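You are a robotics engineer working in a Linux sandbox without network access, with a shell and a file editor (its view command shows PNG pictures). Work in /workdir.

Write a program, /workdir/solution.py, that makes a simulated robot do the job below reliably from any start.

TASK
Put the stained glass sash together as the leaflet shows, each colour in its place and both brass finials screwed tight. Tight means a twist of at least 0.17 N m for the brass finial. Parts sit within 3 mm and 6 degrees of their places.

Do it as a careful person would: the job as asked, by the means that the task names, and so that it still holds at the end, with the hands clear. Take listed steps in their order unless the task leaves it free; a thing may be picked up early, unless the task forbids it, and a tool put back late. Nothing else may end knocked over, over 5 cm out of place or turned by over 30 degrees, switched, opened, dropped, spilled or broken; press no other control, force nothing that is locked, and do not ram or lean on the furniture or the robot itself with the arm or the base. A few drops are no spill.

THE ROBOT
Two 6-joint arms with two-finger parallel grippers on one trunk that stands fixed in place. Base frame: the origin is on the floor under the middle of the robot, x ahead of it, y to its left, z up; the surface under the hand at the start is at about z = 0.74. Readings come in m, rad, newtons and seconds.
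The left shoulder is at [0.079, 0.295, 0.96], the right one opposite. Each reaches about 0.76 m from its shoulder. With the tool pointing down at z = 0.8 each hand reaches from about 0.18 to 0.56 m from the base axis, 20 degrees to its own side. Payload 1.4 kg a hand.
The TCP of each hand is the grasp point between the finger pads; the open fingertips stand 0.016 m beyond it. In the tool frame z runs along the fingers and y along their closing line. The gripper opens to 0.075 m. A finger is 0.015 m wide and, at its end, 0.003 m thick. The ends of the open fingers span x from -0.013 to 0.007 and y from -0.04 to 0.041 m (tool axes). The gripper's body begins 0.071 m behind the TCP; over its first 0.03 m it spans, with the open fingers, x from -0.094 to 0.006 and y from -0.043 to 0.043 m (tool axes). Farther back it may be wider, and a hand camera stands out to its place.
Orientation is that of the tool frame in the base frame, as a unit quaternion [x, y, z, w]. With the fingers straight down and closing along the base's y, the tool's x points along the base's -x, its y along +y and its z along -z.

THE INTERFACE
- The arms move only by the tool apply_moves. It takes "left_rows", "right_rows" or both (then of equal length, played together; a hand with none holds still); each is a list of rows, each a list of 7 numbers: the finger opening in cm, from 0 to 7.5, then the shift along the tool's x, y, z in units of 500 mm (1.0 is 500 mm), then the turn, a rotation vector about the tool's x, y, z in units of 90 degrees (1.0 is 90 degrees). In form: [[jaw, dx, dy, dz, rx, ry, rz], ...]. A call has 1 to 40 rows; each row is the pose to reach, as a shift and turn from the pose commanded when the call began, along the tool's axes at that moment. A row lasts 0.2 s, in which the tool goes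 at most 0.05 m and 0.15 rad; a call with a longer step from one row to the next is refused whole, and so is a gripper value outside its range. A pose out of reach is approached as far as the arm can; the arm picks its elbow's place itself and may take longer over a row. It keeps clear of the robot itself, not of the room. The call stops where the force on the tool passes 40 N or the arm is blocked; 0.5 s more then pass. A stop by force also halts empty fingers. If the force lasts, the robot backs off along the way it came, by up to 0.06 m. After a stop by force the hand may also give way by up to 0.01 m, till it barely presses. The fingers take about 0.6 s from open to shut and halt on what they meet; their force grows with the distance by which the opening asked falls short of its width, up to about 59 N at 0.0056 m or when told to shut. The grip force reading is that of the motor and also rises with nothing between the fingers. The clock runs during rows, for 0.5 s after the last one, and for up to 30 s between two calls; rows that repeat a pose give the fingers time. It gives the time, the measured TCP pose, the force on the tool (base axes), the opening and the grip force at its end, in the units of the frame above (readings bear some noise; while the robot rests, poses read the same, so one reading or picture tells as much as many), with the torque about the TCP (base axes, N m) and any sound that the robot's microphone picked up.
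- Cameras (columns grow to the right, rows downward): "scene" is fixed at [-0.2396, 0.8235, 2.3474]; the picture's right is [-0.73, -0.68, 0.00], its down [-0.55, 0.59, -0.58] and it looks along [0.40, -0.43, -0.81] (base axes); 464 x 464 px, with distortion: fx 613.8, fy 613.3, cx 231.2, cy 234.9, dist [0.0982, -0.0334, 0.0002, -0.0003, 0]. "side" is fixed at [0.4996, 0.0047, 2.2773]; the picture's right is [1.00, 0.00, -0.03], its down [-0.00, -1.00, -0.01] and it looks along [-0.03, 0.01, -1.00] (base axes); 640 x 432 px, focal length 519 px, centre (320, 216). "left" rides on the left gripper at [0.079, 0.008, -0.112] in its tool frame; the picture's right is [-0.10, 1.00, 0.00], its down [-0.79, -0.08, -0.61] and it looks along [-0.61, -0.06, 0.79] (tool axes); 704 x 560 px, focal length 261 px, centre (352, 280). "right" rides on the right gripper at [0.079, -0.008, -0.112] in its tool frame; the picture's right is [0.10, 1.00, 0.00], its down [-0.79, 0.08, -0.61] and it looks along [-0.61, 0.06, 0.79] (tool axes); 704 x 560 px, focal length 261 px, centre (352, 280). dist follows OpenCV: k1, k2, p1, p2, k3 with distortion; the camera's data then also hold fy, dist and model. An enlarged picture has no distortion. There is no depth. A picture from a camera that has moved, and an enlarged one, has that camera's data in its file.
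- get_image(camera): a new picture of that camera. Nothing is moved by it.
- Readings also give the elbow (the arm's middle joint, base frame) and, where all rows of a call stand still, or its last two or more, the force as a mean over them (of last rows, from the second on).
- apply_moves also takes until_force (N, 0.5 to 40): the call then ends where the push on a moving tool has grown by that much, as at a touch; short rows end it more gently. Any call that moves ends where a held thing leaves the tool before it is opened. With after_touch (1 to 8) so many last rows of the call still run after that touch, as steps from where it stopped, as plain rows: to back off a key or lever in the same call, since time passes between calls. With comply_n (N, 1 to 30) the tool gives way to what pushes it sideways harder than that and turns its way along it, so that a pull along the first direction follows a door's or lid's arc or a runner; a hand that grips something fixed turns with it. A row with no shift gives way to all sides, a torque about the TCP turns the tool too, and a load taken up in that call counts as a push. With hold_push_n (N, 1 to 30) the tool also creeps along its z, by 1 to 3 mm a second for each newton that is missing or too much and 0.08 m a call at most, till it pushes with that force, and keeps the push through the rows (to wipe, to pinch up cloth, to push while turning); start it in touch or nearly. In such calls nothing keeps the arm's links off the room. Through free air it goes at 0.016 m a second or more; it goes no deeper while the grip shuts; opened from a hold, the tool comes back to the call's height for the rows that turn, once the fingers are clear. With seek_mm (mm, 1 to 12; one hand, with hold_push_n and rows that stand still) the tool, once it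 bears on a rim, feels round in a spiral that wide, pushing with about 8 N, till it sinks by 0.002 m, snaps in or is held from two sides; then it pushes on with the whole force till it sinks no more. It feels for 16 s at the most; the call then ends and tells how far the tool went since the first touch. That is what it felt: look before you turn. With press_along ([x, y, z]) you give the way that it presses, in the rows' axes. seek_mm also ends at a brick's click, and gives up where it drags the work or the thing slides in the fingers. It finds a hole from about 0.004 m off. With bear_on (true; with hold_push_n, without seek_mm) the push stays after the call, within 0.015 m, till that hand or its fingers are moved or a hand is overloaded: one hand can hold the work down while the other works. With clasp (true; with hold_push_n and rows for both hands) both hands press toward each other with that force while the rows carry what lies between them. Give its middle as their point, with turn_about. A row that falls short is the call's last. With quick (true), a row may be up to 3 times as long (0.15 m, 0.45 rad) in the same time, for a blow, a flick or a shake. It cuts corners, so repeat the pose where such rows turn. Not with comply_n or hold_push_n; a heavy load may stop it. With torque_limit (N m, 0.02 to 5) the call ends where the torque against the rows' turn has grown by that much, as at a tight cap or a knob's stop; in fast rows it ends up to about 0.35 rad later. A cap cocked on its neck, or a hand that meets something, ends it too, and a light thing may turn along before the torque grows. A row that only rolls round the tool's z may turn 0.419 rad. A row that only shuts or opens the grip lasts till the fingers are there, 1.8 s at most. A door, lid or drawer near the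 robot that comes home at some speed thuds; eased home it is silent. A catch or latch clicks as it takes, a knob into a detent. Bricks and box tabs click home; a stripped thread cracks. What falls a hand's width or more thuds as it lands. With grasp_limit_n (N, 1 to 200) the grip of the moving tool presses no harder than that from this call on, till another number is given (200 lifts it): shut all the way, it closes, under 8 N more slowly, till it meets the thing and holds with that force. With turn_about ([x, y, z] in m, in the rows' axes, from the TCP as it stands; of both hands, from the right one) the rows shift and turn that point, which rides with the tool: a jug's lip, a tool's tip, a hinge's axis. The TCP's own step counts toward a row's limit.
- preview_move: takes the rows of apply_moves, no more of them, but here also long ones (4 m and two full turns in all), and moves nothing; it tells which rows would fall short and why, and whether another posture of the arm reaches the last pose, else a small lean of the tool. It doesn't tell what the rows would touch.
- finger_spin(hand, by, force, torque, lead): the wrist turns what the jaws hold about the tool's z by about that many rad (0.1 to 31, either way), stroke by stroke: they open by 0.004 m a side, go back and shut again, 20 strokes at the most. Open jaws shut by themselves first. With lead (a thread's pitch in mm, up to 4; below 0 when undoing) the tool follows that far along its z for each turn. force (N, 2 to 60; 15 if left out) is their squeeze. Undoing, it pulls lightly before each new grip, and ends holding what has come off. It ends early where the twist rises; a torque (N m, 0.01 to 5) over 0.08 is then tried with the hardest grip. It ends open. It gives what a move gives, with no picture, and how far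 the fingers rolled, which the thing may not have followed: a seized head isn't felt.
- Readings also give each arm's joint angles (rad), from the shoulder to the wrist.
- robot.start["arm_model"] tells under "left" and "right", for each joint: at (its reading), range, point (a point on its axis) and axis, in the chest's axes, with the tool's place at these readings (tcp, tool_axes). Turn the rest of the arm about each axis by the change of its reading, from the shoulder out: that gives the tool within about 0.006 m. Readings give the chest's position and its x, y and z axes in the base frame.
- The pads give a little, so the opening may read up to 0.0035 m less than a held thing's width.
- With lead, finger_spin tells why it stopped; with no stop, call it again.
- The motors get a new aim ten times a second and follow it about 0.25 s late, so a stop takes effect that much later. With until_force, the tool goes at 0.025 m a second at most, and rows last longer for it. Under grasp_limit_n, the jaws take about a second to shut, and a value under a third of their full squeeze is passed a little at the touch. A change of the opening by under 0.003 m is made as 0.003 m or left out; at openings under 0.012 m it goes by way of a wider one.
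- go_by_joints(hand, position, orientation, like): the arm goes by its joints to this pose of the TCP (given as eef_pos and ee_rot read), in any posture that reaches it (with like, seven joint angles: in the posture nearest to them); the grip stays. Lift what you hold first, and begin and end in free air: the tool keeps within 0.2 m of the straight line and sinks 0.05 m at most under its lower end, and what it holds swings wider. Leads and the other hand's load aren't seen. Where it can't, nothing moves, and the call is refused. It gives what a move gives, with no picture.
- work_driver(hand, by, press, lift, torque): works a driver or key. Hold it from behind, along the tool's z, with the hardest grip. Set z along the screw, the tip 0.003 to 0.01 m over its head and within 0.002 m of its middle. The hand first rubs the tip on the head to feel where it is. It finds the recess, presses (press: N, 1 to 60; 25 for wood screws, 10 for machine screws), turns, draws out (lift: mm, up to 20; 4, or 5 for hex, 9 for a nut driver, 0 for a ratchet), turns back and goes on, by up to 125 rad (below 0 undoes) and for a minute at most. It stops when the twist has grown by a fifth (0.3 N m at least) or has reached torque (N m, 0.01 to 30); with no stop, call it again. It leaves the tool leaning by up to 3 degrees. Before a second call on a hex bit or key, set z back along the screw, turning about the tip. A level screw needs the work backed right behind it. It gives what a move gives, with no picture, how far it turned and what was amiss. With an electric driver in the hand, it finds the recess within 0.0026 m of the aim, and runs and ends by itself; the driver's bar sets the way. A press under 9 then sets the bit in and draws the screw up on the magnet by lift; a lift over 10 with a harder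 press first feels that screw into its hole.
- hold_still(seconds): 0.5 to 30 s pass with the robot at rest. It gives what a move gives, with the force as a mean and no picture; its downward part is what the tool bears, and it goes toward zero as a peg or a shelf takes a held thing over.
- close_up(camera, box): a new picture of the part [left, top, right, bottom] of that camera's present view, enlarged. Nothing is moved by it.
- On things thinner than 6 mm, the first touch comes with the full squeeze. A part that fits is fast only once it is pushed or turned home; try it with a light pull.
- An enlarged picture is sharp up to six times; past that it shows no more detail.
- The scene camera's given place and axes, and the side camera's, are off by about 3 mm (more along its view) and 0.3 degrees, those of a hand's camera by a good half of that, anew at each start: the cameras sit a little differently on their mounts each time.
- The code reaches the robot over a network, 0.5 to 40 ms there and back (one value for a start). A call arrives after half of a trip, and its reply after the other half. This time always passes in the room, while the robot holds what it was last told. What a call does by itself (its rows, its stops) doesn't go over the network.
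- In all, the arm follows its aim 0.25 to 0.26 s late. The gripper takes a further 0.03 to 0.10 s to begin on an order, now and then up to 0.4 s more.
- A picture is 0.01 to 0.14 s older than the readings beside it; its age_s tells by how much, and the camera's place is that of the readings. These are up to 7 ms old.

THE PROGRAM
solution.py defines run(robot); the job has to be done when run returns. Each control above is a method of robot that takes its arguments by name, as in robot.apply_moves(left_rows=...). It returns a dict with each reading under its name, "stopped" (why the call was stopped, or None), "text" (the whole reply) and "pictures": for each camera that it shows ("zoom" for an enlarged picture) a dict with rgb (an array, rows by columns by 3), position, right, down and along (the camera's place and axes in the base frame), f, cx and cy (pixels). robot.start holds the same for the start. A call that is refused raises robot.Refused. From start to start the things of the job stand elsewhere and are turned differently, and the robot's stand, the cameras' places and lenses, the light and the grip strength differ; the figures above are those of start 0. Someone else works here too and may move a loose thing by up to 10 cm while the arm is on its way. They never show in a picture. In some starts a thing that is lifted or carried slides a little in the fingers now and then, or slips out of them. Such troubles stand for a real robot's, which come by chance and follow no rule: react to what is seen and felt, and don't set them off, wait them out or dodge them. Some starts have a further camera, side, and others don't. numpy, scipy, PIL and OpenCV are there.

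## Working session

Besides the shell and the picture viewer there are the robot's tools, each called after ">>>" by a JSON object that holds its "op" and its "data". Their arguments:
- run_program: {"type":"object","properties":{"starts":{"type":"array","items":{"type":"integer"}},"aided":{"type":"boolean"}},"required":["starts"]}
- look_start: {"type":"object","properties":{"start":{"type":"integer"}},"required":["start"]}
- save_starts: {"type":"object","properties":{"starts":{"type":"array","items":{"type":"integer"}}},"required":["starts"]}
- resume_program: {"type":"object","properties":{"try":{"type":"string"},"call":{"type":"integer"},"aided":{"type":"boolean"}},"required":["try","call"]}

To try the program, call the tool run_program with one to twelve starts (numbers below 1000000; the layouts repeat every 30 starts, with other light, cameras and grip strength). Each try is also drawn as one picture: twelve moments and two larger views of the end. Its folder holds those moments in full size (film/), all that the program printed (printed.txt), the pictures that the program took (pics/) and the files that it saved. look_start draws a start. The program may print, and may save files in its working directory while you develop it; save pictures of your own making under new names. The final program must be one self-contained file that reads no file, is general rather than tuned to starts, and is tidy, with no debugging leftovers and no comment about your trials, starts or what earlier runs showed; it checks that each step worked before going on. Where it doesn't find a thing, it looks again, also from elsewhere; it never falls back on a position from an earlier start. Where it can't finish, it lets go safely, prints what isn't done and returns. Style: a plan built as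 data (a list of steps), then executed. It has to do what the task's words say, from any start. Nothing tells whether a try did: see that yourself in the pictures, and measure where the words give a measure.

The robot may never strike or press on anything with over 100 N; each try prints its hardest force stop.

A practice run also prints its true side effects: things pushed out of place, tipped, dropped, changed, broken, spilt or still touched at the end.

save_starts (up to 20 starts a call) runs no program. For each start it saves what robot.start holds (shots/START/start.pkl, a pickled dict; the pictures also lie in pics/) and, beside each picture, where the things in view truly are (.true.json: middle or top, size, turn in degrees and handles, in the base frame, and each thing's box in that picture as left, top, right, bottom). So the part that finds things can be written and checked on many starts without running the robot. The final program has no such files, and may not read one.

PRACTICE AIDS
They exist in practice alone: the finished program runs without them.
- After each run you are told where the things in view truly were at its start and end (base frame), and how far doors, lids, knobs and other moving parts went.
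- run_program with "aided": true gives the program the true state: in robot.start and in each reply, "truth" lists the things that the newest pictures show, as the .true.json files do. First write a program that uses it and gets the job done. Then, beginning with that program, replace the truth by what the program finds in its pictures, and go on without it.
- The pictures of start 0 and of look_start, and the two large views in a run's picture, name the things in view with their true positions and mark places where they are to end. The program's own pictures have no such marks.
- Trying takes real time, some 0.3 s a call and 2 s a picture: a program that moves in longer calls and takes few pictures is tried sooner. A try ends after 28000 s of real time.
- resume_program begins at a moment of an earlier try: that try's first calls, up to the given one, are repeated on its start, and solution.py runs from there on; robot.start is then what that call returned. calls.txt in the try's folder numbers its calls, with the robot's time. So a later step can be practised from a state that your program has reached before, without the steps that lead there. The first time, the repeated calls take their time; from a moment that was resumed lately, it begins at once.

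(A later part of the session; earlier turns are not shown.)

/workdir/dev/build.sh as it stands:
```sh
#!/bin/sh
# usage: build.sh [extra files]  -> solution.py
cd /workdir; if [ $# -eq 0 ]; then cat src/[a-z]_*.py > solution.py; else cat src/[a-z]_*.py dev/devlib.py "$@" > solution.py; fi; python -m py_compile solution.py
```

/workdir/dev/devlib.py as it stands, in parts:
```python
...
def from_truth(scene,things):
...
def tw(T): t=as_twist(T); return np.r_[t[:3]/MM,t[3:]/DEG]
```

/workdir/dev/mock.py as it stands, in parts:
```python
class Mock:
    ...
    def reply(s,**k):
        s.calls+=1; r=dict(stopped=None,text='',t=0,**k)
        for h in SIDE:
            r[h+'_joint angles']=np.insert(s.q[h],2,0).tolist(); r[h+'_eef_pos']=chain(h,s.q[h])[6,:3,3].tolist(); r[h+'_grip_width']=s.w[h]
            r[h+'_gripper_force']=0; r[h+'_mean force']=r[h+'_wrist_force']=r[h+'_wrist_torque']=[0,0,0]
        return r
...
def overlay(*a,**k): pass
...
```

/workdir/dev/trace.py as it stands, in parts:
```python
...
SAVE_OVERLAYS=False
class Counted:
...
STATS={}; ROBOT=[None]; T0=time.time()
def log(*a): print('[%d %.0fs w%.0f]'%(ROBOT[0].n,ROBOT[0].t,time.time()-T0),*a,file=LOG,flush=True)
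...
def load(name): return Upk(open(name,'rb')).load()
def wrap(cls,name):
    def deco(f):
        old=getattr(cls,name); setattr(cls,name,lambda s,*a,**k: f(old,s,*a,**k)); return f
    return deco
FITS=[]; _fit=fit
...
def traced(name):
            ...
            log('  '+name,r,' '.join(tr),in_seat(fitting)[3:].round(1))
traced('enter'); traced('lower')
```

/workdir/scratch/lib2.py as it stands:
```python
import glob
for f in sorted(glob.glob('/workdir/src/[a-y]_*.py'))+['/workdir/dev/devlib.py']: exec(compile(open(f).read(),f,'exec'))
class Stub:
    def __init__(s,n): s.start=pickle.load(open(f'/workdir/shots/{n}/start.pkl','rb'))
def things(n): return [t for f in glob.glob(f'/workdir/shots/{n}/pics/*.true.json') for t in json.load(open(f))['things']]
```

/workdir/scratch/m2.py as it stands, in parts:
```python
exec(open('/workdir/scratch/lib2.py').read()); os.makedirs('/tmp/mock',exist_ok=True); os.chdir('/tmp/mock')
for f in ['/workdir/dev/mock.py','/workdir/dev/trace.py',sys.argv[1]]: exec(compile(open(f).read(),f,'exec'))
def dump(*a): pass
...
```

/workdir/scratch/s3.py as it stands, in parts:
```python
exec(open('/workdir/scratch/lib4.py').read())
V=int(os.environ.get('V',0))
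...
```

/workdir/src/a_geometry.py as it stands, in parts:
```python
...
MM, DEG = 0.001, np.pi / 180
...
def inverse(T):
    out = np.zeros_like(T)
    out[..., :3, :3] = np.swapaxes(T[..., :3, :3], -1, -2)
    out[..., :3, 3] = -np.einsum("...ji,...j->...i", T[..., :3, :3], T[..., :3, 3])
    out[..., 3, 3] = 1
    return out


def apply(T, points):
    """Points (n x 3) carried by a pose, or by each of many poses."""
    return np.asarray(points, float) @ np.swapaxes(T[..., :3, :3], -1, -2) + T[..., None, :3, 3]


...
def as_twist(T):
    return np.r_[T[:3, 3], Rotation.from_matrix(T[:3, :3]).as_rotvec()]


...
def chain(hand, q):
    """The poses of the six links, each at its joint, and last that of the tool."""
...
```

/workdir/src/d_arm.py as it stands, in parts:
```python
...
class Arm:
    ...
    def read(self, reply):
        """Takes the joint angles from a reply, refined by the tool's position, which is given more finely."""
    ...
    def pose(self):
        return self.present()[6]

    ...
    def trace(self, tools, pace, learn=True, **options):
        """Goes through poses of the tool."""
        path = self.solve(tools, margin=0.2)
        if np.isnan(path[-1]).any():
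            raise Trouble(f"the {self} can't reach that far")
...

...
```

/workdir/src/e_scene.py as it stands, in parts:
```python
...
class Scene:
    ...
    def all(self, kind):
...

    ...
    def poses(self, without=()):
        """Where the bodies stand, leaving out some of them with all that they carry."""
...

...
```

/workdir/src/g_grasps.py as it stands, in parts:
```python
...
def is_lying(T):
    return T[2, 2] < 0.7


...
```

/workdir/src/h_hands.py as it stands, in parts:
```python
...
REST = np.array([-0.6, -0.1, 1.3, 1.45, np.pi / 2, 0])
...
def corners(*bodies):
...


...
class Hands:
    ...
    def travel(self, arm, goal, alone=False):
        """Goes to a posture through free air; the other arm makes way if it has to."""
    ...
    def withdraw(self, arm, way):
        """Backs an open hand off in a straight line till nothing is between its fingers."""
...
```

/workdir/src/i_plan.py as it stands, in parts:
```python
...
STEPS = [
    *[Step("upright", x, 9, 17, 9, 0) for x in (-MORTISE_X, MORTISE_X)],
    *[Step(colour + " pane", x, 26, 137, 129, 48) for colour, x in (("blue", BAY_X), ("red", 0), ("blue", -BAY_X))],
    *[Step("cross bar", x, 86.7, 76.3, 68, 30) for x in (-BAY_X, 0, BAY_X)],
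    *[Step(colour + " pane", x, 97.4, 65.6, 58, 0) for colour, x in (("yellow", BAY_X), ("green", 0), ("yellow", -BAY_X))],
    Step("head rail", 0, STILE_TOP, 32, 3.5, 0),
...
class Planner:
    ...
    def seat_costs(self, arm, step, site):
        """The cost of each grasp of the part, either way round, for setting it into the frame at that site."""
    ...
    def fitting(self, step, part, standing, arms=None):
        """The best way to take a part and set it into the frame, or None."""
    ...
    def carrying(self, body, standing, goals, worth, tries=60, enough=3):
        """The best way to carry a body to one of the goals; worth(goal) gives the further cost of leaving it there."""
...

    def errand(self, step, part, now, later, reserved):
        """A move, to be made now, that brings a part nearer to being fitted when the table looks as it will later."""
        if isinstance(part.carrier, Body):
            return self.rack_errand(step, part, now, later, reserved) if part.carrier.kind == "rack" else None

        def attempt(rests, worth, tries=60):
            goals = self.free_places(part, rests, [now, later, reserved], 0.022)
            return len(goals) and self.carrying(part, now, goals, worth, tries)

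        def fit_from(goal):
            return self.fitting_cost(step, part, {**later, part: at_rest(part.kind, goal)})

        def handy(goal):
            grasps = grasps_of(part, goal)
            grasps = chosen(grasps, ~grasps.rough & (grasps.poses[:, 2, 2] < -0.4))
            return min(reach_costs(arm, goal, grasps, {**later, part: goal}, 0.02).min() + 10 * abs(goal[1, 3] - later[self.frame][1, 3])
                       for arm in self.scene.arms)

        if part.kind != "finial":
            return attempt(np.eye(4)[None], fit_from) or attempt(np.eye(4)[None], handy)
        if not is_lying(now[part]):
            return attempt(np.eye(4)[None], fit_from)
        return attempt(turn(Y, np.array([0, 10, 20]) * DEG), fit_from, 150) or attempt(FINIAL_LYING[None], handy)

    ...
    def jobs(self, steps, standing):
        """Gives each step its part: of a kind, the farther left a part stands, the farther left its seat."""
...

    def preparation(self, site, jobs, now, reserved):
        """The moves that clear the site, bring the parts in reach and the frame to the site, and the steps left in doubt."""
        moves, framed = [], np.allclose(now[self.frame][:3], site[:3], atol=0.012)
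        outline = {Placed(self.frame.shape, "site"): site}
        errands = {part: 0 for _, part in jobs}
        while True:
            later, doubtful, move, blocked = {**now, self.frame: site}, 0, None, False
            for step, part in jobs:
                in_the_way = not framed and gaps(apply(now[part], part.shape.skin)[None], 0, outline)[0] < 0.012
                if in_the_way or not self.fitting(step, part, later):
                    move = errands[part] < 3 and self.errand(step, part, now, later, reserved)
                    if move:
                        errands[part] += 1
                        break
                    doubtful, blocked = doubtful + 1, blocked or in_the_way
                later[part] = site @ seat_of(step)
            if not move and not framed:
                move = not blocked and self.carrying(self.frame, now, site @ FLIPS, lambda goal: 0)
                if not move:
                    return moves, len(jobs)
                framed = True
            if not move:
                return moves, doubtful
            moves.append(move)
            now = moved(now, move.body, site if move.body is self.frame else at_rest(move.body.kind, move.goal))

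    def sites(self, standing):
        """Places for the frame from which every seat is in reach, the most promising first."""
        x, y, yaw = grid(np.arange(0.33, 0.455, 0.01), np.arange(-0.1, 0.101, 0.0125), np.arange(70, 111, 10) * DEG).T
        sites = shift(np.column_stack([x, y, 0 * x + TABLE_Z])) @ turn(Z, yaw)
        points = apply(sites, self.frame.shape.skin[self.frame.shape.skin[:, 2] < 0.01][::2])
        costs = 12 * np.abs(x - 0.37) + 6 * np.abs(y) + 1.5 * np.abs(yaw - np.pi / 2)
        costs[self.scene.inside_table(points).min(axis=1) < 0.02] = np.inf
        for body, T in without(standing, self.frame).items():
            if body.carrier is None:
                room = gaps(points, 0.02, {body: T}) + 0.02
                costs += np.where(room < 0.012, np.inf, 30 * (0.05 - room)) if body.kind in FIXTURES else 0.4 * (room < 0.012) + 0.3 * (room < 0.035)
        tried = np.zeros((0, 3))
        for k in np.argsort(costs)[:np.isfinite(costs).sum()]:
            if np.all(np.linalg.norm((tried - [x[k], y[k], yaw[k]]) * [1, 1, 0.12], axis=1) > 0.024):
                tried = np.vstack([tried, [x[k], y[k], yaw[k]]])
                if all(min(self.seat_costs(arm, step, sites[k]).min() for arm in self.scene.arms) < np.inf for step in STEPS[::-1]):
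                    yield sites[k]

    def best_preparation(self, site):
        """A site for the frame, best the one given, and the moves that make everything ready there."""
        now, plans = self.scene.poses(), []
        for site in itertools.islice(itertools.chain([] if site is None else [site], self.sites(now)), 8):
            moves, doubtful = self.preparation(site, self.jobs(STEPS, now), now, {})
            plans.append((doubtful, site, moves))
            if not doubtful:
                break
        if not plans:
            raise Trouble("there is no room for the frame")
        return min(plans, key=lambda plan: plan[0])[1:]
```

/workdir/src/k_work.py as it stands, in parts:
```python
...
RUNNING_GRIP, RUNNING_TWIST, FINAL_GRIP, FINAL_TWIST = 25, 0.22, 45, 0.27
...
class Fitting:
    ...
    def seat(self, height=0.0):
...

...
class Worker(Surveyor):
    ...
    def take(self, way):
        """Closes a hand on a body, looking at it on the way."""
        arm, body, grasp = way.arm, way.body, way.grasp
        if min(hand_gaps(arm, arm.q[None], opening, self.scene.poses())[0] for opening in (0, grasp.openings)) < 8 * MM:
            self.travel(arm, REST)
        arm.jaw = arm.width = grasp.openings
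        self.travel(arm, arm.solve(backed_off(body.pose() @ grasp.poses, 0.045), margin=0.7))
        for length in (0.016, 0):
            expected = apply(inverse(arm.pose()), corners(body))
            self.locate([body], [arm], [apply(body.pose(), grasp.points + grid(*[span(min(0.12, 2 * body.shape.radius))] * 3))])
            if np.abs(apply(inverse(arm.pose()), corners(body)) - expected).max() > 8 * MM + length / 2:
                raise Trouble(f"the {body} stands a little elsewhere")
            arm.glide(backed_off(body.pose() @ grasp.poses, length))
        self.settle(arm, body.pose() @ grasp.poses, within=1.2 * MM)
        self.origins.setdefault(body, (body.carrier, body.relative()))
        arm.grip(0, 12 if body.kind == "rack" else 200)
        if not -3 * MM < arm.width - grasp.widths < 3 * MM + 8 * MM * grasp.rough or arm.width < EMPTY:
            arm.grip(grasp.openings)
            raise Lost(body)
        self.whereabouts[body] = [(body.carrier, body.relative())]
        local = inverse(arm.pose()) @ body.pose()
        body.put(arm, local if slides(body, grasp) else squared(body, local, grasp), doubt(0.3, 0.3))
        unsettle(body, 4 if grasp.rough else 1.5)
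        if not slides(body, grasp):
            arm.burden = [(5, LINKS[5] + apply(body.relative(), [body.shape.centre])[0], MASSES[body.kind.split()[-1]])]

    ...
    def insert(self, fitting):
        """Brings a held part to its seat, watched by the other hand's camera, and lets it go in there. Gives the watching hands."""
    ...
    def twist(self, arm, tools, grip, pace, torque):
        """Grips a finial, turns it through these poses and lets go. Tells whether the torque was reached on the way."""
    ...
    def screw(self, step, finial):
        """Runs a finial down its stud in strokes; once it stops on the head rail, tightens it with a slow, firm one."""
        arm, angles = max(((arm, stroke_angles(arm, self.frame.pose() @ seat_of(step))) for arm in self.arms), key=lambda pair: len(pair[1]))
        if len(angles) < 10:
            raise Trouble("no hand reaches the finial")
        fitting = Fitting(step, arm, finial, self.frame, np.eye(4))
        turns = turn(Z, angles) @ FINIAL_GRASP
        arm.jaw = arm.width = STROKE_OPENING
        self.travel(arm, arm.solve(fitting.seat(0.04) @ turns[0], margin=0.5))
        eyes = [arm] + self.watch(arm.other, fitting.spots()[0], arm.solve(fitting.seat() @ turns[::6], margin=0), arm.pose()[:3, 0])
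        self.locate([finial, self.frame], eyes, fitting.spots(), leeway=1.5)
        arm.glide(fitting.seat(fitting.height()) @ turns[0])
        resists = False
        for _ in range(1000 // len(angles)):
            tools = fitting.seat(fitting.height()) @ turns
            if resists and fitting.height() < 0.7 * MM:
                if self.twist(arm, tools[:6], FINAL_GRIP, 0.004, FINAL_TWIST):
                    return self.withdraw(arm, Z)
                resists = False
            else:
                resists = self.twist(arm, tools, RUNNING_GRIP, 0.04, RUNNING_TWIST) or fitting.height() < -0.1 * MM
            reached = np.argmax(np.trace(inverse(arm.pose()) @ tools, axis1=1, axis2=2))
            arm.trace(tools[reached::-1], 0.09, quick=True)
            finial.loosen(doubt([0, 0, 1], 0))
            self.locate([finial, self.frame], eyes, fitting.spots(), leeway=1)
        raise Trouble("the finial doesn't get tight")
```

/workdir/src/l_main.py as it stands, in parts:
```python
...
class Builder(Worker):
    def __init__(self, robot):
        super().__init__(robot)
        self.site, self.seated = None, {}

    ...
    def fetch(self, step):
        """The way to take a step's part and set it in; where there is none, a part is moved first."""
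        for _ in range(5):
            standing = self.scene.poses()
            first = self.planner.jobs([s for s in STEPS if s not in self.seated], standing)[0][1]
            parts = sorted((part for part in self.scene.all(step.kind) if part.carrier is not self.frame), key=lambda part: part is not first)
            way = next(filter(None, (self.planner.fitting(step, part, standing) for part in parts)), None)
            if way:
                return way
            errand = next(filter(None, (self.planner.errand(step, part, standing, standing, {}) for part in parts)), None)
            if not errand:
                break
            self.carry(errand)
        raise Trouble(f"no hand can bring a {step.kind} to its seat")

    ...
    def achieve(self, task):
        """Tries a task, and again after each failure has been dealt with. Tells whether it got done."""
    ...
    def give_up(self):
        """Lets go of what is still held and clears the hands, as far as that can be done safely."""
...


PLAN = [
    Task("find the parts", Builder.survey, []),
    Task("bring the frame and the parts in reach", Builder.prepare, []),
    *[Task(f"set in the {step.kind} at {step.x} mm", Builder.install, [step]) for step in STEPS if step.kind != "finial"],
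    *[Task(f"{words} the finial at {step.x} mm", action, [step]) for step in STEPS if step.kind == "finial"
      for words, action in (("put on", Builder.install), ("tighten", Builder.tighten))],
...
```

```bash
cd /workdir && cat > /tmp/e1.py <<'EOF'
import sys; sys.path.insert(0,'/workdir/scratch'); from sub import sub
sub('src/k_work.py','''            expected = apply(inverse(arm.pose()), corners(body))
''','''            expected = inverse(arm.pose()) @ body.pose() @ grasp.poses
''')
sub('src/k_work.py','''            if np.abs(apply(inverse(arm.pose()), corners(body)) - expected).max() > 8 * MM + length / 2:
''','''            surprise = as_twist(inverse(arm.pose() @ expected) @ body.pose() @ grasp.poses)
            if np.linalg.norm(surprise * np.repeat([1, 0.05], 3)) > 8 * MM + length / 2:
''')
sub('src/k_work.py','''        resists = False
        for _ in range(1000 // len(angles)):
            tools = fitting.seat(fitting.height()) @ turns
            if resists and fitting.height() < 0.7 * MM:
                if self.twist(arm, tools[:6], FINAL_GRIP, 0.004, FINAL_TWIST):
                    return self.withdraw(arm, Z)
                resists = False
            else:
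                resists = self.twist(arm, tools, RUNNING_GRIP, 0.04, RUNNING_TWIST) or fitting.height() < -0.1 * MM
''','''        stops = 0
        for _ in range(1000 // len(angles)):
            height = fitting.height()
            tools = fitting.seat(height) @ turns
            if stops and height < stops * 0.7 * MM:
                if self.twist(arm, tools[:6], FINAL_GRIP, 0.004, FINAL_TWIST):
                    return self.withdraw(arm, Z)
                stops = 0
            else:
                stops = stops + 1 if self.twist(arm, tools, RUNNING_GRIP, 0.04, RUNNING_TWIST) or height < -0.1 * MM else 0
''')
s=open('/workdir/src/i_plan.py').read()
s=s.replace('''        """Places for the frame from which every seat is in reach, the most promising first."""''','''        """Places for the frame, the most promising first."""''')
s=s.replace('''                if all(min(self.seat_costs(arm, step, sites[k]).min() for arm in self.scene.arms) < np.inf for step in STEPS[::-1]):
                    yield sites[k]
''','''                yield sites[k]

    def serves(self, site):
        """Whether every seat is in reach with the frame at that site."""
        return all(min(self.seat_costs(arm, step, site).min() for arm in self.scene.arms) < np.inf for step in STEPS[::-1])
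''')
s=s.replace('''    def best_preparation(self, site):
        """A site for the frame, best the one given, and the moves that make everything ready there."""
        now, plans = self.scene.poses(), []
        for site in itertools.islice(itertools.chain([] if site is None else [site], self.sites(now)), 8):
            moves, doubtful = self.preparation(site, self.jobs(STEPS, now), now, {})
''','''    def best_preparation(self, earlier_site):
        """A site for the frame, and the moves that make everything ready there."""
        now, plans = self.scene.poses(), []
        for site in itertools.islice(filter(self.serves, itertools.chain([now[self.frame], earlier_site], self.sites(now))), 8):
            moves, doubtful = self.preparation(site, self.jobs(STEPS, now), now)
''')
s=s.replace(', now, later, reserved)',', now, later)').replace('[now, later, reserved]','[now, later]').replace('def preparation(self, site, jobs, now, reserved)','def preparation(self, site, jobs, now)')
s=s.replace('np.allclose(now[self.frame][:3], site[:3], atol=0.012)','site is now[self.frame]')
open('/workdir/src/i_plan.py','w').write(s)
sub('src/l_main.py','self.site, self.seated = None, {}','self.site, self.seated = np.eye(4), {}')
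sub('src/l_main.py','''self.planner.errand(step, part, standing, standing, {}) for part in parts)), None)
''','''self.planner.errand(step, part, standing, standing) for part in parts)), None)
            if np.abs(self.frame.pose() - self.site)[:2].max() > 0.04:
                errand = self.planner.carrying(self.frame, standing, self.site[None], lambda goal: 0) or errand
''')
sub('dev/trace.py',"traced('enter'); traced('lower')","""traced('enter'); traced('lower')
def wrench(arm): return 'F',np.round(arm.reply[arm.hand+'_wrist_force'],1),'T',np.round(arm.reply[arm.hand+'_wrist_torque'],2)
@wrap(Worker,'twist')
def _(old,s,arm,tools,grip,*a):
    r=old(s,arm,tools,grip,*a); log('  twist',grip,r,'h %.1f'%((tools[0][2,3]-s.frame.pose()[2,3])/MM-183-20),'off',tw(inverse(tools[0])@arm.pose())[[0,1,2,5]].round(1)); return r
@wrap(Surveyor,'prove')
def _(old,s,t,v,T):
    r=old(s,t,v,T); b=t.group[0]
    if r or SAVE_OVERLAYS: log('  prove',b,r,(T[:2,3]*100).round(0),'/'.join('%.0f'%(100*FITS[-1][1].get(x,0)) for x in t.group))
    FITS.clear(); return r
@wrap(Surveyor,'overview')
def _(old,s,arm):
    r=old(s,arm); log(' overview',arm,'%.2f'%np.median(list(FITS[-1][1].values()) or [0]),[str(g[0]) for g in s.missing]); overlay(s.scene,r[0],'v%04d.jpg'%ROBOT[0].n); FITS.clear(); return r
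def xy(T): return '(%.0f,%.0f,%.0f)'%(T[0,3]*100,T[1,3]*100,np.degrees(np.arctan2(T[1,1],T[0,1]))-90)
def moves_text(moves): return ' '.join(f"{m.body.kind[:3]}{m.arm.hand[0].upper()}{'~'*int(m.grasp.rough)}{'!'*int(m.body.kind=='frame' and m.grasp.widths<.025)}{'^'*int(m.body.kind=='finial' and not is_lying(m.goal))}" for m in moves)
@wrap(Planner,'preparation')
def _(old,s,site,*a):
    t=time.process_time(); r=old(s,site,*a); log('site',xy(site),'bad',r[1],'%.0fs'%(time.process_time()-t),moves_text(r[0])); return r
@wrap(Worker,'carry')
def _(old,s,way): log('CARRY',way.body,'to',xy(way.goal)); old(s,way); log('  down at',xy(way.body.pose()))
""")
EOF
python /tmp/e1.py
cat > dev/full.py <<'EOF'
RESUME=None; UPTO=99
_print=print; NOTES=[]
def print(*a,**k):
    if k: return _print(*a,**k)
    log('###',*a); e=sys.exc_info()[1]
    if e is not None:
        tb=traceback.extract_tb(e.__traceback__); log('    at',' > '.join(f.name for f in tb if f.name not in('_','<lambda>','achieve')))
        if not isinstance(e,Trouble): log(traceback.format_exc())
        if not isinstance(e,(Trouble,)) or len(NOTES)>=14: raise KeyboardInterrupt
        NOTES.append('%d:%s'%(ROBOT[0].n,str(e)[:60])); dump(BUILDER[0],'fail_%04d.pkl'%ROBOT[0].n)
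BUILDER=[None]
def run(robot):
    ROBOT[0]=robot=Counted(robot)
    if RESUME: W=load(RESUME); robot.n=int(RESUME[-8:-4])
    else: W=Builder(robot); W.done=0
    BUILDER[0]=W
    try:
        while W.done<min(UPTO,len(PLAN)):
            dump(W,'state_%04d.pkl'%robot.n); log('TASK',W.done,PLAN[W.done].words)
            if not W.achieve(PLAN[W.done]): W.give_up(); break
            W.done+=1
        dump(W,'state_%04d.pkl'%robot.n)
    except (Exception,KeyboardInterrupt) as e: log(traceback.format_exc()); NOTES.append(repr(e.__context__ or e)[:80])
    log('END',W.done,STATS,'cpu',time.process_time()); _print('done',W.done,'of',len(PLAN),'troubles',len(NOTES),NOTES[:2])
EOF
cat > scratch/m1.py <<'EOF'
exec(open('/workdir/scratch/lib2.py').read()); os.makedirs('/tmp/mock',exist_ok=True); os.chdir('/tmp/mock')
for f in ['/workdir/dev/mock.py','/workdir/dev/trace.py','/workdir/dev/full.py']: exec(compile(open(f).read(),f,'exec'))
def dump(*a): pass
@wrap(Worker,'take')
def _(old,s,way): m.width_of=lambda h: float(way.grasp.widths); old(s,way)
@wrap(Worker,'twist')
def _(old,s,arm,*a): m.width_of=lambda h:.024; old(s,arm,*a); return True
def survey(s):
    from_truth(s.scene,things(START)); s.missing=[]; s.frame=s.planner.frame=s.scene.all('frame')[0]
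    for a in s.arms: s.travel(a,REST)
PLAN[0]=PLAN[0]._replace(action=survey)
for START in map(int,sys.argv[1:]):
    m=Mock(START); NOTES.clear(); t=time.time(); run(m); _print('RESULT',START,m.calls,m.rows,m.pics,'%.0fs'%(time.time()-t))
EOF
OMP_NUM_THREADS=1 python scratch/m1.py 7 > /tmp/a.txt 2>&1; grep -v -e settle -e '  look' -e enter -e lower -e width /tmp/a.txt | cut -c1-200 | tail -50
```

```text
[48 0s w21]   down at (34,46,-71)
[48 0s w21] CARRY frame to (34,-0,-70)
[48 0s w21] take frame right hand grasp [ 134.    0.  140. -110.  110.   30.]  at [47.6  2.7 83.8]
[62 0s w22]   down at (35,2,-250)
[62 0s w22] TASK 2 set in the upright at -43.7 mm
[62 0s w22] take upright left hand grasp [   0.    0.  115. -176.    0.   39.]  at [45.4 45.8 82.8]
[90 0s w28] TASK 3 set in the upright at 43.7 mm
[90 0s w28] take upright left hand grasp [   0.    0.  115. -176.    0.   39.]  at [52.4 46.  82.8]
[118 0s w34] TASK 4 set in the blue pane at 87.4 mm
[118 0s w34] take blue pane left hand grasp [  8.   0.  69.   0. 150.   0.]  at [40.7 26.8 77.8]
[147 0s w35] TASK 5 set in the red pane at 0 mm
[147 0s w35] take red pane right hand grasp [-13.   0.  70.   0. 160.   0.]  at [ 51.2 -21.9  77.8]
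[181 0s w39] TASK 6 set in the blue pane at -87.4 mm
[181 0s w39] take blue pane right hand grasp [   4.   -0.   70. -177.    0.   31.]  at [ 39.8 -25.5  77.8]
[211 0s w42] TASK 7 set in the cross bar at -87.4 mm
[211 0s w42] take cross bar left hand grasp [ -4.   0.  23.   0. 160.   0.]  at [56.4 14.2 74.7]
[238 0s w44] TASK 8 set in the cross bar at 0 mm
[238 0s w44] take cross bar left hand grasp [ -9.   0.  23.   0. 165.   0.]  at [38.2 15.6 74.7]
[264 0s w45] TASK 9 set in the cross bar at 87.4 mm
[264 0s w45] take cross bar left hand grasp [   4.   -0.   23. -177.    0.   31.]  at [38.  56.  74.7]
[290 0s w47] TASK 10 set in the yellow pane at 87.4 mm
[290 0s w47] take yellow pane left hand grasp [ -14.   -0.   70. -179.    0.   16.]  at [46.7 27.3 77.8]
[318 0s w50] TASK 11 set in the green pane at 0 mm
[318 0s w50] take green pane left hand grasp [ -11.   -0.   70. -179.    0.   16.]  at [52.7 27.8 77.8]
[345 0s w51] TASK 12 set in the yellow pane at -87.4 mm
[345 0s w51] take yellow pane right hand grasp [ -14.   -0.   70. -177.    0.   31.]  at [ 45.5 -23.7  77.8]
[375 0s w54] TASK 13 set in the head rail at 0 mm
[375 0s w54] take head rail left hand grasp [   1.   -0.   22. -179.    0.   16.]  at [ 27.7 -16.4  75. ]
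[428 0s w58] TASK 14 put on the finial at -136 mm
[428 0s w58] take finial right hand grasp [ -0.  -1.  20. 127. 127.  -0.]  at [ 38.2 -46.1  75.6]
[461 0s w58] TASK 15 tighten the finial at -136 mm
[461 0s w58] ### Couldn't tighten the finial at -136 mm yet: the right hand can't reach that far.
[461 0s w58]     at tighten > screw > travel
[462 0s w58] ### Couldn't tighten the finial at -136 mm yet: the right hand can't reach that far.
[462 0s w58]     at tighten > screw > travel
[463 0s w58] ### Couldn't tighten the finial at -136 mm yet: the right hand can't reach that far.
[463 0s w58]     at tighten > screw > travel
[464 0s w58] ### Couldn't tighten the finial at -136 mm yet: the right hand can't reach that far.
[464 0s w58]     at tighten > screw > travel
[465 0s w59] ### Couldn't tighten the finial at -136 mm yet: the right hand can't reach that far.
[465 0s w59]     at tighten > screw > travel
[466 0s w59] ### Couldn't tighten the finial at -136 mm yet: the right hand can't reach that far.
[466 0s w59]     at tighten > screw > travel
[467 0s w59] ### Couldn't tighten the finial at -136 mm yet: the right hand can't reach that far.
[467 0s w59]     at tighten > screw > travel
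[468 0s w59] ### Couldn't tighten the finial at -136 mm yet: the right hand can't reach that far.
[468 0s w59]     at tighten > screw > travel
[472 0s w59] END 15 {'go_by_joints': [2, 0.0, 0], 'apply_moves': [349, 0.0, 1985], 'close_up': [107, 0.0, 0], 'get_image': [14, 0.0, 0]} cpu 58.913249784
done 15 of 19 troubles 8 ["461:the right hand can't reach that far", "462:the right hand can't reach that far"]
RESULT 7 472 1985 121 59s
```

```bash
cd /workdir && sed -i 's/fitting.seat(0.04) @ turns\[0\]/fitting.seat(0.035) @ turns[0]/' src/k_work.py && OMP_NUM_THREADS=1 python scratch/m1.py 1 > /tmp/a.txt 2>&1; grep -v -e settle -e '  look' -e enter -e lower -e width /tmp/a.txt | cut -c1-200 | tail -12; sh dev/build.sh dev/trace.py dev/full.py
(while true; do free -m | awk 'NR==2{printf "%s ",$3}'; uptime | sed 's/.*average: //'; sleep 60; done > /tmp/mem.txt 2>&1 &)
```

```text
[520 0s w54]     at install > fetch
[520 0s w54] ### Couldn't put on the finial at 136 mm yet: no hand can bring a finial to its seat.
[520 0s w54]     at install > fetch
[520 0s w55] ### Couldn't put on the finial at 136 mm yet: no hand can bring a finial to its seat.
[520 0s w55]     at install > fetch
[520 0s w55] ### Couldn't put on the finial at 136 mm yet: no hand can bring a finial to its seat.
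[520 0s w55]     at install > fetch
[520 0s w56] ### Couldn't put on the finial at 136 mm yet: no hand can bring a finial to its seat.
[520 0s w56]     at install > fetch
[523 0s w56] END 16 {'go_by_joints': [2, 0.0, 0], 'apply_moves': [388, 0.0, 2410], 'close_up': [117, 0.0, 0], 'get_image': [16, 0.0, 0]} cpu 56.400604664
done 16 of 19 troubles 8 ['520:no hand can bring a finial to its seat', '520:no hand can bring a finial to its seat']
RESULT 1 523 2410 133 56s
```

>>> {"op": "run_program", "data": {"starts": [60,61,62,64,65,67,68,69]}}

```text
start 60: the program ran to its end; ended at 848 s after 490 calls; force stops 0; side effects: none; picture: runs/021_start60/film.png
truly, at the start (base frame, m): sash frame middle [0.514, 0.026, 0.837], turned -90.0 degrees; upright bar middle [0.339, 0.453, 0.828], turned -82.0 degrees; upright bar middle [0.408, 0.463, 0.828], turned -82.0 degrees; blue pane middle [0.57, 0.29, 0.778], turned -81.0 degrees; red pane middle [0.584, -0.26, 0.778], turned -108.0 degrees; blue pane middle [0.47, -0.223, 0.778], turned -108.0 degrees; yellow pane middle [0.527, -0.241, 0.778], turned -108.0 degrees; green pane middle [0.689, 0.308, 0.778], turned -81.0 degrees; yellow pane middle [0.629, 0.299, 0.778], turned -81.0 degrees; cross bar middle [0.371, 0.339, 0.747], turned -109.0 degrees; cross bar middle [0.444, 0.11, 0.747], turned -98.0 degrees; cross bar middle [0.625, 0.071, 0.747], turned 34.0 degrees; head rail middle [0.359, -0.072, 0.75], turned 94.0 degrees; brass finial middle [0.377, 0.179, 0.752], turned -73.0 degrees; brass finial middle [0.615, -0.045, 0.752], turned -154.0 degrees; mullion block middle [0.374, 0.458, 0.751], turned -82.0 degrees
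truly, at the end (base frame, m): sash frame middle [0.342, -0.045, 0.837], turned -90.0 degrees; upright bar middle [0.343, -0.088, 0.831], turned 91.0 degrees; upright bar middle [0.342, -0.001, 0.831], turned 90.0 degrees; blue pane middle [0.341, 0.043, 0.798], turned -90.0 degrees; red pane middle [0.342, -0.044, 0.798], turned -89.0 degrees; blue pane middle [0.343, -0.133, 0.798], turned -89.0 degrees; yellow pane middle [0.342, 0.043, 0.87], turned -90.0 degrees; green pane middle [0.688, 0.308, 0.778], turned -81.0 degrees; yellow pane middle [0.629, 0.299, 0.778], turned -81.0 degrees; cross bar middle [0.342, 0.043, 0.834], turned 90.0 degrees; cross bar middle [0.343, -0.132, 0.834], turned -89.0 degrees; cross bar middle [0.343, -0.045, 0.834], turned -90.0 degrees; head rail middle [0.426, -0.375, 0.75], turned -43.0 degrees; brass finial middle [0.377, 0.219, 0.756], turned 101.0 degrees; brass finial middle [0.388, -0.457, 0.756], turned -145.0 degrees; mullion block middle [0.373, 0.458, 0.751], turned -82.0 degrees
done 11 of 19 troubles 9 ["95:the finial isn't where it was", '487:no hand can bring a green pane to its seat']

start 61: the program ran to its end; ended at 1200 s after 718 calls; force stops 0; side effects: none; picture: runs/021_start61/film.png
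truly, at the start (base frame, m): sash frame middle [0.663, 0.039, 0.837], turned -59.0 degrees; upright bar middle [0.326, 0.428, 0.828], turned -103.0 degrees; upright bar middle [0.394, 0.412, 0.828], turned -103.0 degrees; blue pane middle [0.308, 0.287, 0.778], turned -90.0 degrees; red pane middle [0.489, -0.266, 0.778], turned -102.0 degrees; blue pane middle [0.372, -0.24, 0.778], turned -102.0 degrees; yellow pane middle [0.431, -0.253, 0.778], turned -102.0 degrees; green pane middle [0.428, 0.287, 0.778], turned -90.0 degrees; yellow pane middle [0.368, 0.287, 0.778], turned -90.0 degrees; cross bar middle [0.682, 0.268, 0.747], turned 8.0 degrees; cross bar middle [0.458, 0.06, 0.747], turned -138.0 degrees; cross bar middle [0.521, -0.027, 0.747], turned -85.0 degrees; head rail middle [0.304, 0.033, 0.75], turned -70.0 degrees; brass finial middle [0.613, 0.435, 0.752], turned -116.0 degrees; brass finial middle [0.433, -0.111, 0.752], turned 110.0 degrees; mullion block middle [0.36, 0.42, 0.751], turned -103.0 degrees
truly, at the end (base frame, m): sash frame middle [0.324, 0.012, 0.837], turned -109.0 degrees; upright bar middle [0.339, 0.053, 0.831], turned 70.0 degrees; upright bar middle [0.31, -0.03, 0.831], turned 70.0 degrees; blue pane middle [0.354, 0.094, 0.798], turned 71.0 degrees; red pane middle [0.325, 0.011, 0.798], turned -109.0 degrees; blue pane middle [0.295, -0.07, 0.798], turned -109.0 degrees; yellow pane middle [0.295, -0.071, 0.87], turned -109.0 degrees; green pane middle [0.325, 0.012, 0.87], turned 71.0 degrees; yellow pane middle [0.354, 0.093, 0.87], turned -109.0 degrees; cross bar middle [0.353, 0.094, 0.834], turned -109.0 degrees; cross bar middle [0.325, 0.011, 0.834], turned 71.0 degrees; cross bar middle [0.295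, -0.071, 0.834], turned -110.0 degrees; head rail middle [0.324, 0.012, 0.913], turned -109.0 degrees; brass finial middle [0.279, -0.117, 0.939], turned -138.0 degrees; brass finial middle [0.312, -0.162, 0.756], turned -168.0 degrees; mullion block middle [0.359, 0.42, 0.751], turned -103.0 degrees
done 16 of 19 troubles 11 ["111:the finial isn't where it was", "120:the finial isn't where it was"]

start 62: the program ran to its end; ended at 1408 s after 849 calls; force stops 0; side effects: none; picture: runs/021_start62/film.png
truly, at the start (base frame, m): sash frame middle [0.48, 0.05, 0.837], turned -90.0 degrees; upright bar middle [0.376, 0.442, 0.828], turned -82.0 degrees; upright bar middle [0.446, 0.451, 0.828], turned -82.0 degrees; blue pane middle [0.397, 0.333, 0.778], turned -102.0 degrees; red pane middle [0.497, -0.239, 0.778], turned -112.0 degrees; blue pane middle [0.386, -0.194, 0.778], turned -112.0 degrees; yellow pane middle [0.441, -0.217, 0.778], turned -112.0 degrees; green pane middle [0.514, 0.307, 0.778], turned -102.0 degrees; yellow pane middle [0.456, 0.32, 0.778], turned -102.0 degrees; cross bar middle [0.578, 0.001, 0.747], turned -94.0 degrees; cross bar middle [0.556, 0.189, 0.747], turned -66.0 degrees; cross bar middle [0.565, -0.115, 0.747], turned 90.0 degrees; head rail middle [0.298, 0.072, 0.75], turned 101.0 degrees; brass finial middle [0.59, 0.358, 0.752], turned -36.0 degrees; brass finial middle [0.387, -0.037, 0.752], turned -107.0 degrees; mullion block middle [0.411, 0.446, 0.751], turned -82.0 degrees
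truly, at the end (base frame, m): sash frame middle [0.344, 0.001, 0.837], turned -109.0 degrees; upright bar middle [0.331, -0.04, 0.831], turned 70.0 degrees; upright bar middle [0.358, 0.043, 0.831], turned 72.0 degrees; blue pane middle [0.373, 0.085, 0.798], turned 71.0 degrees; red pane middle [0.345, 0.002, 0.798], turned -109.0 degrees; blue pane middle [0.316, -0.082, 0.798], turned -109.0 degrees; yellow pane middle [0.316, -0.081, 0.87], turned -109.0 degrees; green pane middle [0.345, 0.002, 0.87], turned 71.0 degrees; yellow pane middle [0.372, 0.084, 0.87], turned 72.0 degrees; cross bar middle [0.316, -0.081, 0.834], turned -109.0 degrees; cross bar middle [0.373, 0.084, 0.834], turned -109.0 degrees; cross bar middle [0.345, 0.001, 0.834], turned 71.0 degrees; head rail middle [0.345, 0.002, 0.913], turned 71.0 degrees; brass finial middle [0.388, 0.13, 0.942], turned 13.0 degrees; brass finial middle [0.301, -0.128, 0.939], turned 134.0 degrees; mullion block middle [0.411, 0.446, 0.751], turned -82.0 degrees
done 17 of 19 troubles 9 ["40:the cross bar isn't where it was", "730:the frame isn't where it was"]

start 64: the program ran to its end; ended at 942 s after 606 calls; force stops 0; side effects: none; picture: runs/021_start64/film.png
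truly, at the start (base frame, m): sash frame middle [0.511, -0.037, 0.837], turned -83.0 degrees; upright bar middle [0.371, 0.38, 0.828], turned -80.0 degrees; upright bar middle [0.44, 0.392, 0.828], turned -80.0 degrees; blue pane middle [0.492, 0.201, 0.778], turned -86.0 degrees; red pane middle [0.534, -0.303, 0.778], turned -105.0 degrees; blue pane middle [0.418, -0.271, 0.778], turned -105.0 degrees; yellow pane middle [0.476, -0.287, 0.778], turned -105.0 degrees; green pane middle [0.612, 0.21, 0.778], turned -86.0 degrees; yellow pane middle [0.552, 0.205, 0.778], turned -86.0 degrees; cross bar middle [0.364, 0.193, 0.747], turned -69.0 degrees; cross bar middle [0.257, -0.15, 0.747], turned 87.0 degrees; cross bar middle [0.69, 0.09, 0.747], turned 132.0 degrees; head rail middle [0.311, -0.081, 0.75], turned -86.0 degrees; brass finial middle [0.694, 0.276, 0.752], turned -36.0 degrees; brass finial middle [0.412, -0.169, 0.752], turned -134.0 degrees; mullion block middle [0.406, 0.386, 0.751], turned -80.0 degrees
truly, at the end (base frame, m): sash frame middle [0.366, 0.073, 0.837], turned -88.0 degrees; upright bar middle [0.367, 0.029, 0.831], turned 91.0 degrees; upright bar middle [0.364, 0.117, 0.831], turned 92.0 degrees; blue pane middle [0.363, 0.161, 0.798], turned -88.0 degrees; red pane middle [0.366, 0.072, 0.798], turned -88.0 degrees; blue pane middle [0.368, -0.015, 0.798], turned -88.0 degrees; yellow pane middle [0.476, -0.287, 0.778], turned -105.0 degrees; green pane middle [0.611, 0.21, 0.778], turned -86.0 degrees; yellow pane middle [0.363, 0.16, 0.87], turned -89.0 degrees; cross bar middle [0.368, -0.014, 0.834], turned -89.0 degrees; cross bar middle [0.366, 0.072, 0.834], turned 92.0 degrees; cross bar middle [0.363, 0.16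, 0.834], turned 92.0 degrees; head rail middle [0.31, -0.081, 0.75], turned -86.0 degrees; brass finial middle [0.359, 0.529, 0.756], turned -148.0 degrees; brass finial middle [0.388, -0.149, 0.756], turned 76.0 degrees; mullion block middle [0.405, 0.387, 0.751], turned -80.0 degrees
done 11 of 19 troubles 9 ["255:the blue pane isn't where it was", '604:no hand can bring a green pane to its seat']

start 65: the program ran to its end; ended at 459 s after 145 calls; force stops 0; side effects: none; picture: runs/021_start65/film.png
truly, at the start (base frame, m): sash frame middle [0.514, 0.012, 0.837], turned -82.0 degrees; upright bar middle [0.415, 0.455, 0.828], turned -87.0 degrees; upright bar middle [0.485, 0.459, 0.828], turned -87.0 degrees; blue pane middle [0.516, 0.297, 0.778], turned -80.0 degrees; red pane middle [0.571, -0.259, 0.778], turned -92.0 degrees; blue pane middle [0.451, -0.255, 0.778], turned -92.0 degrees; yellow pane middle [0.511, -0.257, 0.778], turned -92.0 degrees; green pane middle [0.635, 0.317, 0.778], turned -80.0 degrees; yellow pane middle [0.576, 0.307, 0.778], turned -80.0 degrees; cross bar middle [0.414, 0.032, 0.747], turned 81.0 degrees; cross bar middle [0.656, 0.133, 0.747], turned -7.0 degrees; cross bar middle [0.398, -0.107, 0.747], turned -71.0 degrees; head rail middle [0.319, 0.003, 0.75], turned -100.0 degrees; brass finial middle [0.32, 0.341, 0.752], turned -21.0 degrees; brass finial middle [0.381, -0.227, 0.752], turned -126.0 degrees; mullion block middle [0.45, 0.457, 0.751], turned -87.0 degrees
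truly, at the end (base frame, m): sash frame middle [0.555, 0.052, 0.837], turned -81.0 degrees; upright bar middle [0.415, 0.455, 0.828], turned -87.0 degrees; upright bar middle [0.485, 0.459, 0.828], turned -87.0 degrees; blue pane middle [0.516, 0.297, 0.778], turned -80.0 degrees; red pane middle [0.571, -0.259, 0.778], turned -92.0 degrees; blue pane middle [0.451, -0.255, 0.778], turned -92.0 degrees; yellow pane middle [0.511, -0.257, 0.778], turned -92.0 degrees; green pane middle [0.635, 0.317, 0.778], turned -80.0 degrees; yellow pane middle [0.576, 0.307, 0.778], turned -80.0 degrees; cross bar middle [0.397, 0.03, 0.747], turned 97.0 degrees; cross bar middle [0.312, 0.53, 0.747], turned 71.0 degrees; cross bar middle [0.405, 0.269, 0.747], turned 73.0 degrees; head rail middle [0.432, -0.432, 0.75], turned 135.0 degrees; brass finial middle [0.381, 0.571, 0.756], turned 139.0 degrees; brass finial middle [0.361, -0.237, 0.756], turned 121.0 degrees; mullion block middle [0.45, 0.457, 0.751], turned -87.0 degrees
done 1 of 19 troubles 15 ["108:the finial isn't where it was", "132:the frame isn't where it was"]

start 67: the program ran to its end; ended at 1377 s after 819 calls; force stops 0; side effects: none; picture: runs/021_start67/film.png
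truly, at the start (base frame, m): sash frame middle [0.476, 0.027, 0.837], turned -87.0 degrees; upright bar middle [0.454, 0.458, 0.828], turned -88.0 degrees; upright bar middle [0.524, 0.46, 0.828], turned -88.0 degrees; blue pane middle [0.407, 0.268, 0.778], turned -85.0 degrees; red pane middle [0.512, -0.219, 0.778], turned -73.0 degrees; blue pane middle [0.398, -0.255, 0.778], turned -73.0 degrees; yellow pane middle [0.455, -0.237, 0.778], turned -73.0 degrees; green pane middle [0.527, 0.278, 0.778], turned -85.0 degrees; yellow pane middle [0.467, 0.273, 0.778], turned -85.0 degrees; cross bar middle [0.658, 0.094, 0.747], turned -159.0 degrees; cross bar middle [0.382, 0.156, 0.747], turned -63.0 degrees; cross bar middle [0.564, 0.142, 0.747], turned -88.0 degrees; head rail middle [0.277, -0.164, 0.75], turned 101.0 degrees; brass finial middle [0.297, 0.482, 0.752], turned 168.0 degrees; brass finial middle [0.362, 0.012, 0.752], turned -32.0 degrees; mullion block middle [0.489, 0.459, 0.751], turned -88.0 degrees
truly, at the end (base frame, m): sash frame middle [0.356, -0.001, 0.837], turned -71.0 degrees; upright bar middle [0.371, -0.043, 0.831], turned 109.0 degrees; upright bar middle [0.342, 0.04, 0.831], turned 110.0 degrees; blue pane middle [0.328, 0.083, 0.798], turned -71.0 degrees; red pane middle [0.357, -0.002, 0.798], turned 109.0 degrees; blue pane middle [0.384, -0.084, 0.798], turned -71.0 degrees; yellow pane middle [0.384, -0.084, 0.87], turned -71.0 degrees; green pane middle [0.357, -0.001, 0.87], turned -71.0 degrees; yellow pane middle [0.328, 0.082, 0.87], turned -71.0 degrees; cross bar middle [0.328, 0.082, 0.834], turned 109.0 degrees; cross bar middle [0.357, -0.002, 0.834], turned -71.0 degrees; cross bar middle [0.385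, -0.084, 0.834], turned -71.0 degrees; head rail middle [0.356, -0.002, 0.913], turned 109.0 degrees; brass finial middle [0.312, 0.128, 0.939], turned 37.0 degrees; brass finial middle [0.401, -0.13, 0.939], turned -142.0 degrees; mullion block middle [0.488, 0.459, 0.751], turned -88.0 degrees
done 19 of 19 troubles 1 ["74:the finial isn't where it was"]

start 68: the program ran to its end; ended at 1396 s after 856 calls; force stops 0; side effects: none; picture: runs/021_start68/film.png
truly, at the start (base frame, m): sash frame middle [0.475, -0.084, 0.837], turned -91.0 degrees; upright bar middle [0.3, 0.35, 0.828], turned -98.0 degrees; upright bar middle [0.369, 0.34, 0.828], turned -98.0 degrees; blue pane middle [0.342, 0.237, 0.778], turned -100.0 degrees; red pane middle [0.521, -0.313, 0.778], turned -90.0 degrees; blue pane middle [0.401, -0.314, 0.778], turned -90.0 degrees; yellow pane middle [0.461, -0.314, 0.778], turned -90.0 degrees; green pane middle [0.46, 0.216, 0.778], turned -100.0 degrees; yellow pane middle [0.401, 0.226, 0.778], turned -100.0 degrees; cross bar middle [0.611, 0.069, 0.747], turned 174.0 degrees; cross bar middle [0.589, -0.095, 0.747], turned 13.0 degrees; cross bar middle [0.407, -0.409, 0.747], turned -18.0 degrees; head rail middle [0.324, -0.063, 0.75], turned -83.0 degrees; brass finial middle [0.546, 0.118, 0.752], turned 92.0 degrees; brass finial middle [0.394, -0.128, 0.752], turned -135.0 degrees; mullion block middle [0.335, 0.345, 0.751], turned -98.0 degrees
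truly, at the end (base frame, m): sash frame middle [0.283, -0.029, 0.764], turned -91.0 degrees; upright bar middle [0.29, 0.014, 0.764], turned 89.0 degrees; upright bar middle [0.289, -0.073, 0.764], turned 89.0 degrees; blue pane middle [0.324, 0.058, 0.768], turned 89.0 degrees; red pane middle [0.322, -0.03, 0.768], turned -91.0 degrees; blue pane middle [0.32, -0.118, 0.768], turned -91.0 degrees; yellow pane middle [0.248, -0.116, 0.759], turned -91.0 degrees; green pane middle [0.25, -0.028, 0.759], turned 89.0 degrees; yellow pane middle [0.252, 0.06, 0.759], turned -91.0 degrees; cross bar middle [0.288, 0.058, 0.763], turned 89.0 degrees; cross bar middle [0.286, -0.029, 0.763], turned 89.0 degrees; cross bar middle [0.284, -0.117, 0.763], turned 89.0 degrees; head rail middle [0.208, -0.028, 0.755], turned -91.0 degrees; brass finial middle [0.179, 0.109, 0.751], turned 103.0 degrees; brass finial middle [0.18, -0.163, 0.751], turned -70.0 degrees; mullion block middle [0.335, 0.345, 0.751], turned -98.0 degrees
done 17 of 19 troubles 15 ["738:the finial isn't where it was", "752:the frame isn't where it was"]

start 69: the simulator could not run this start; take another
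```

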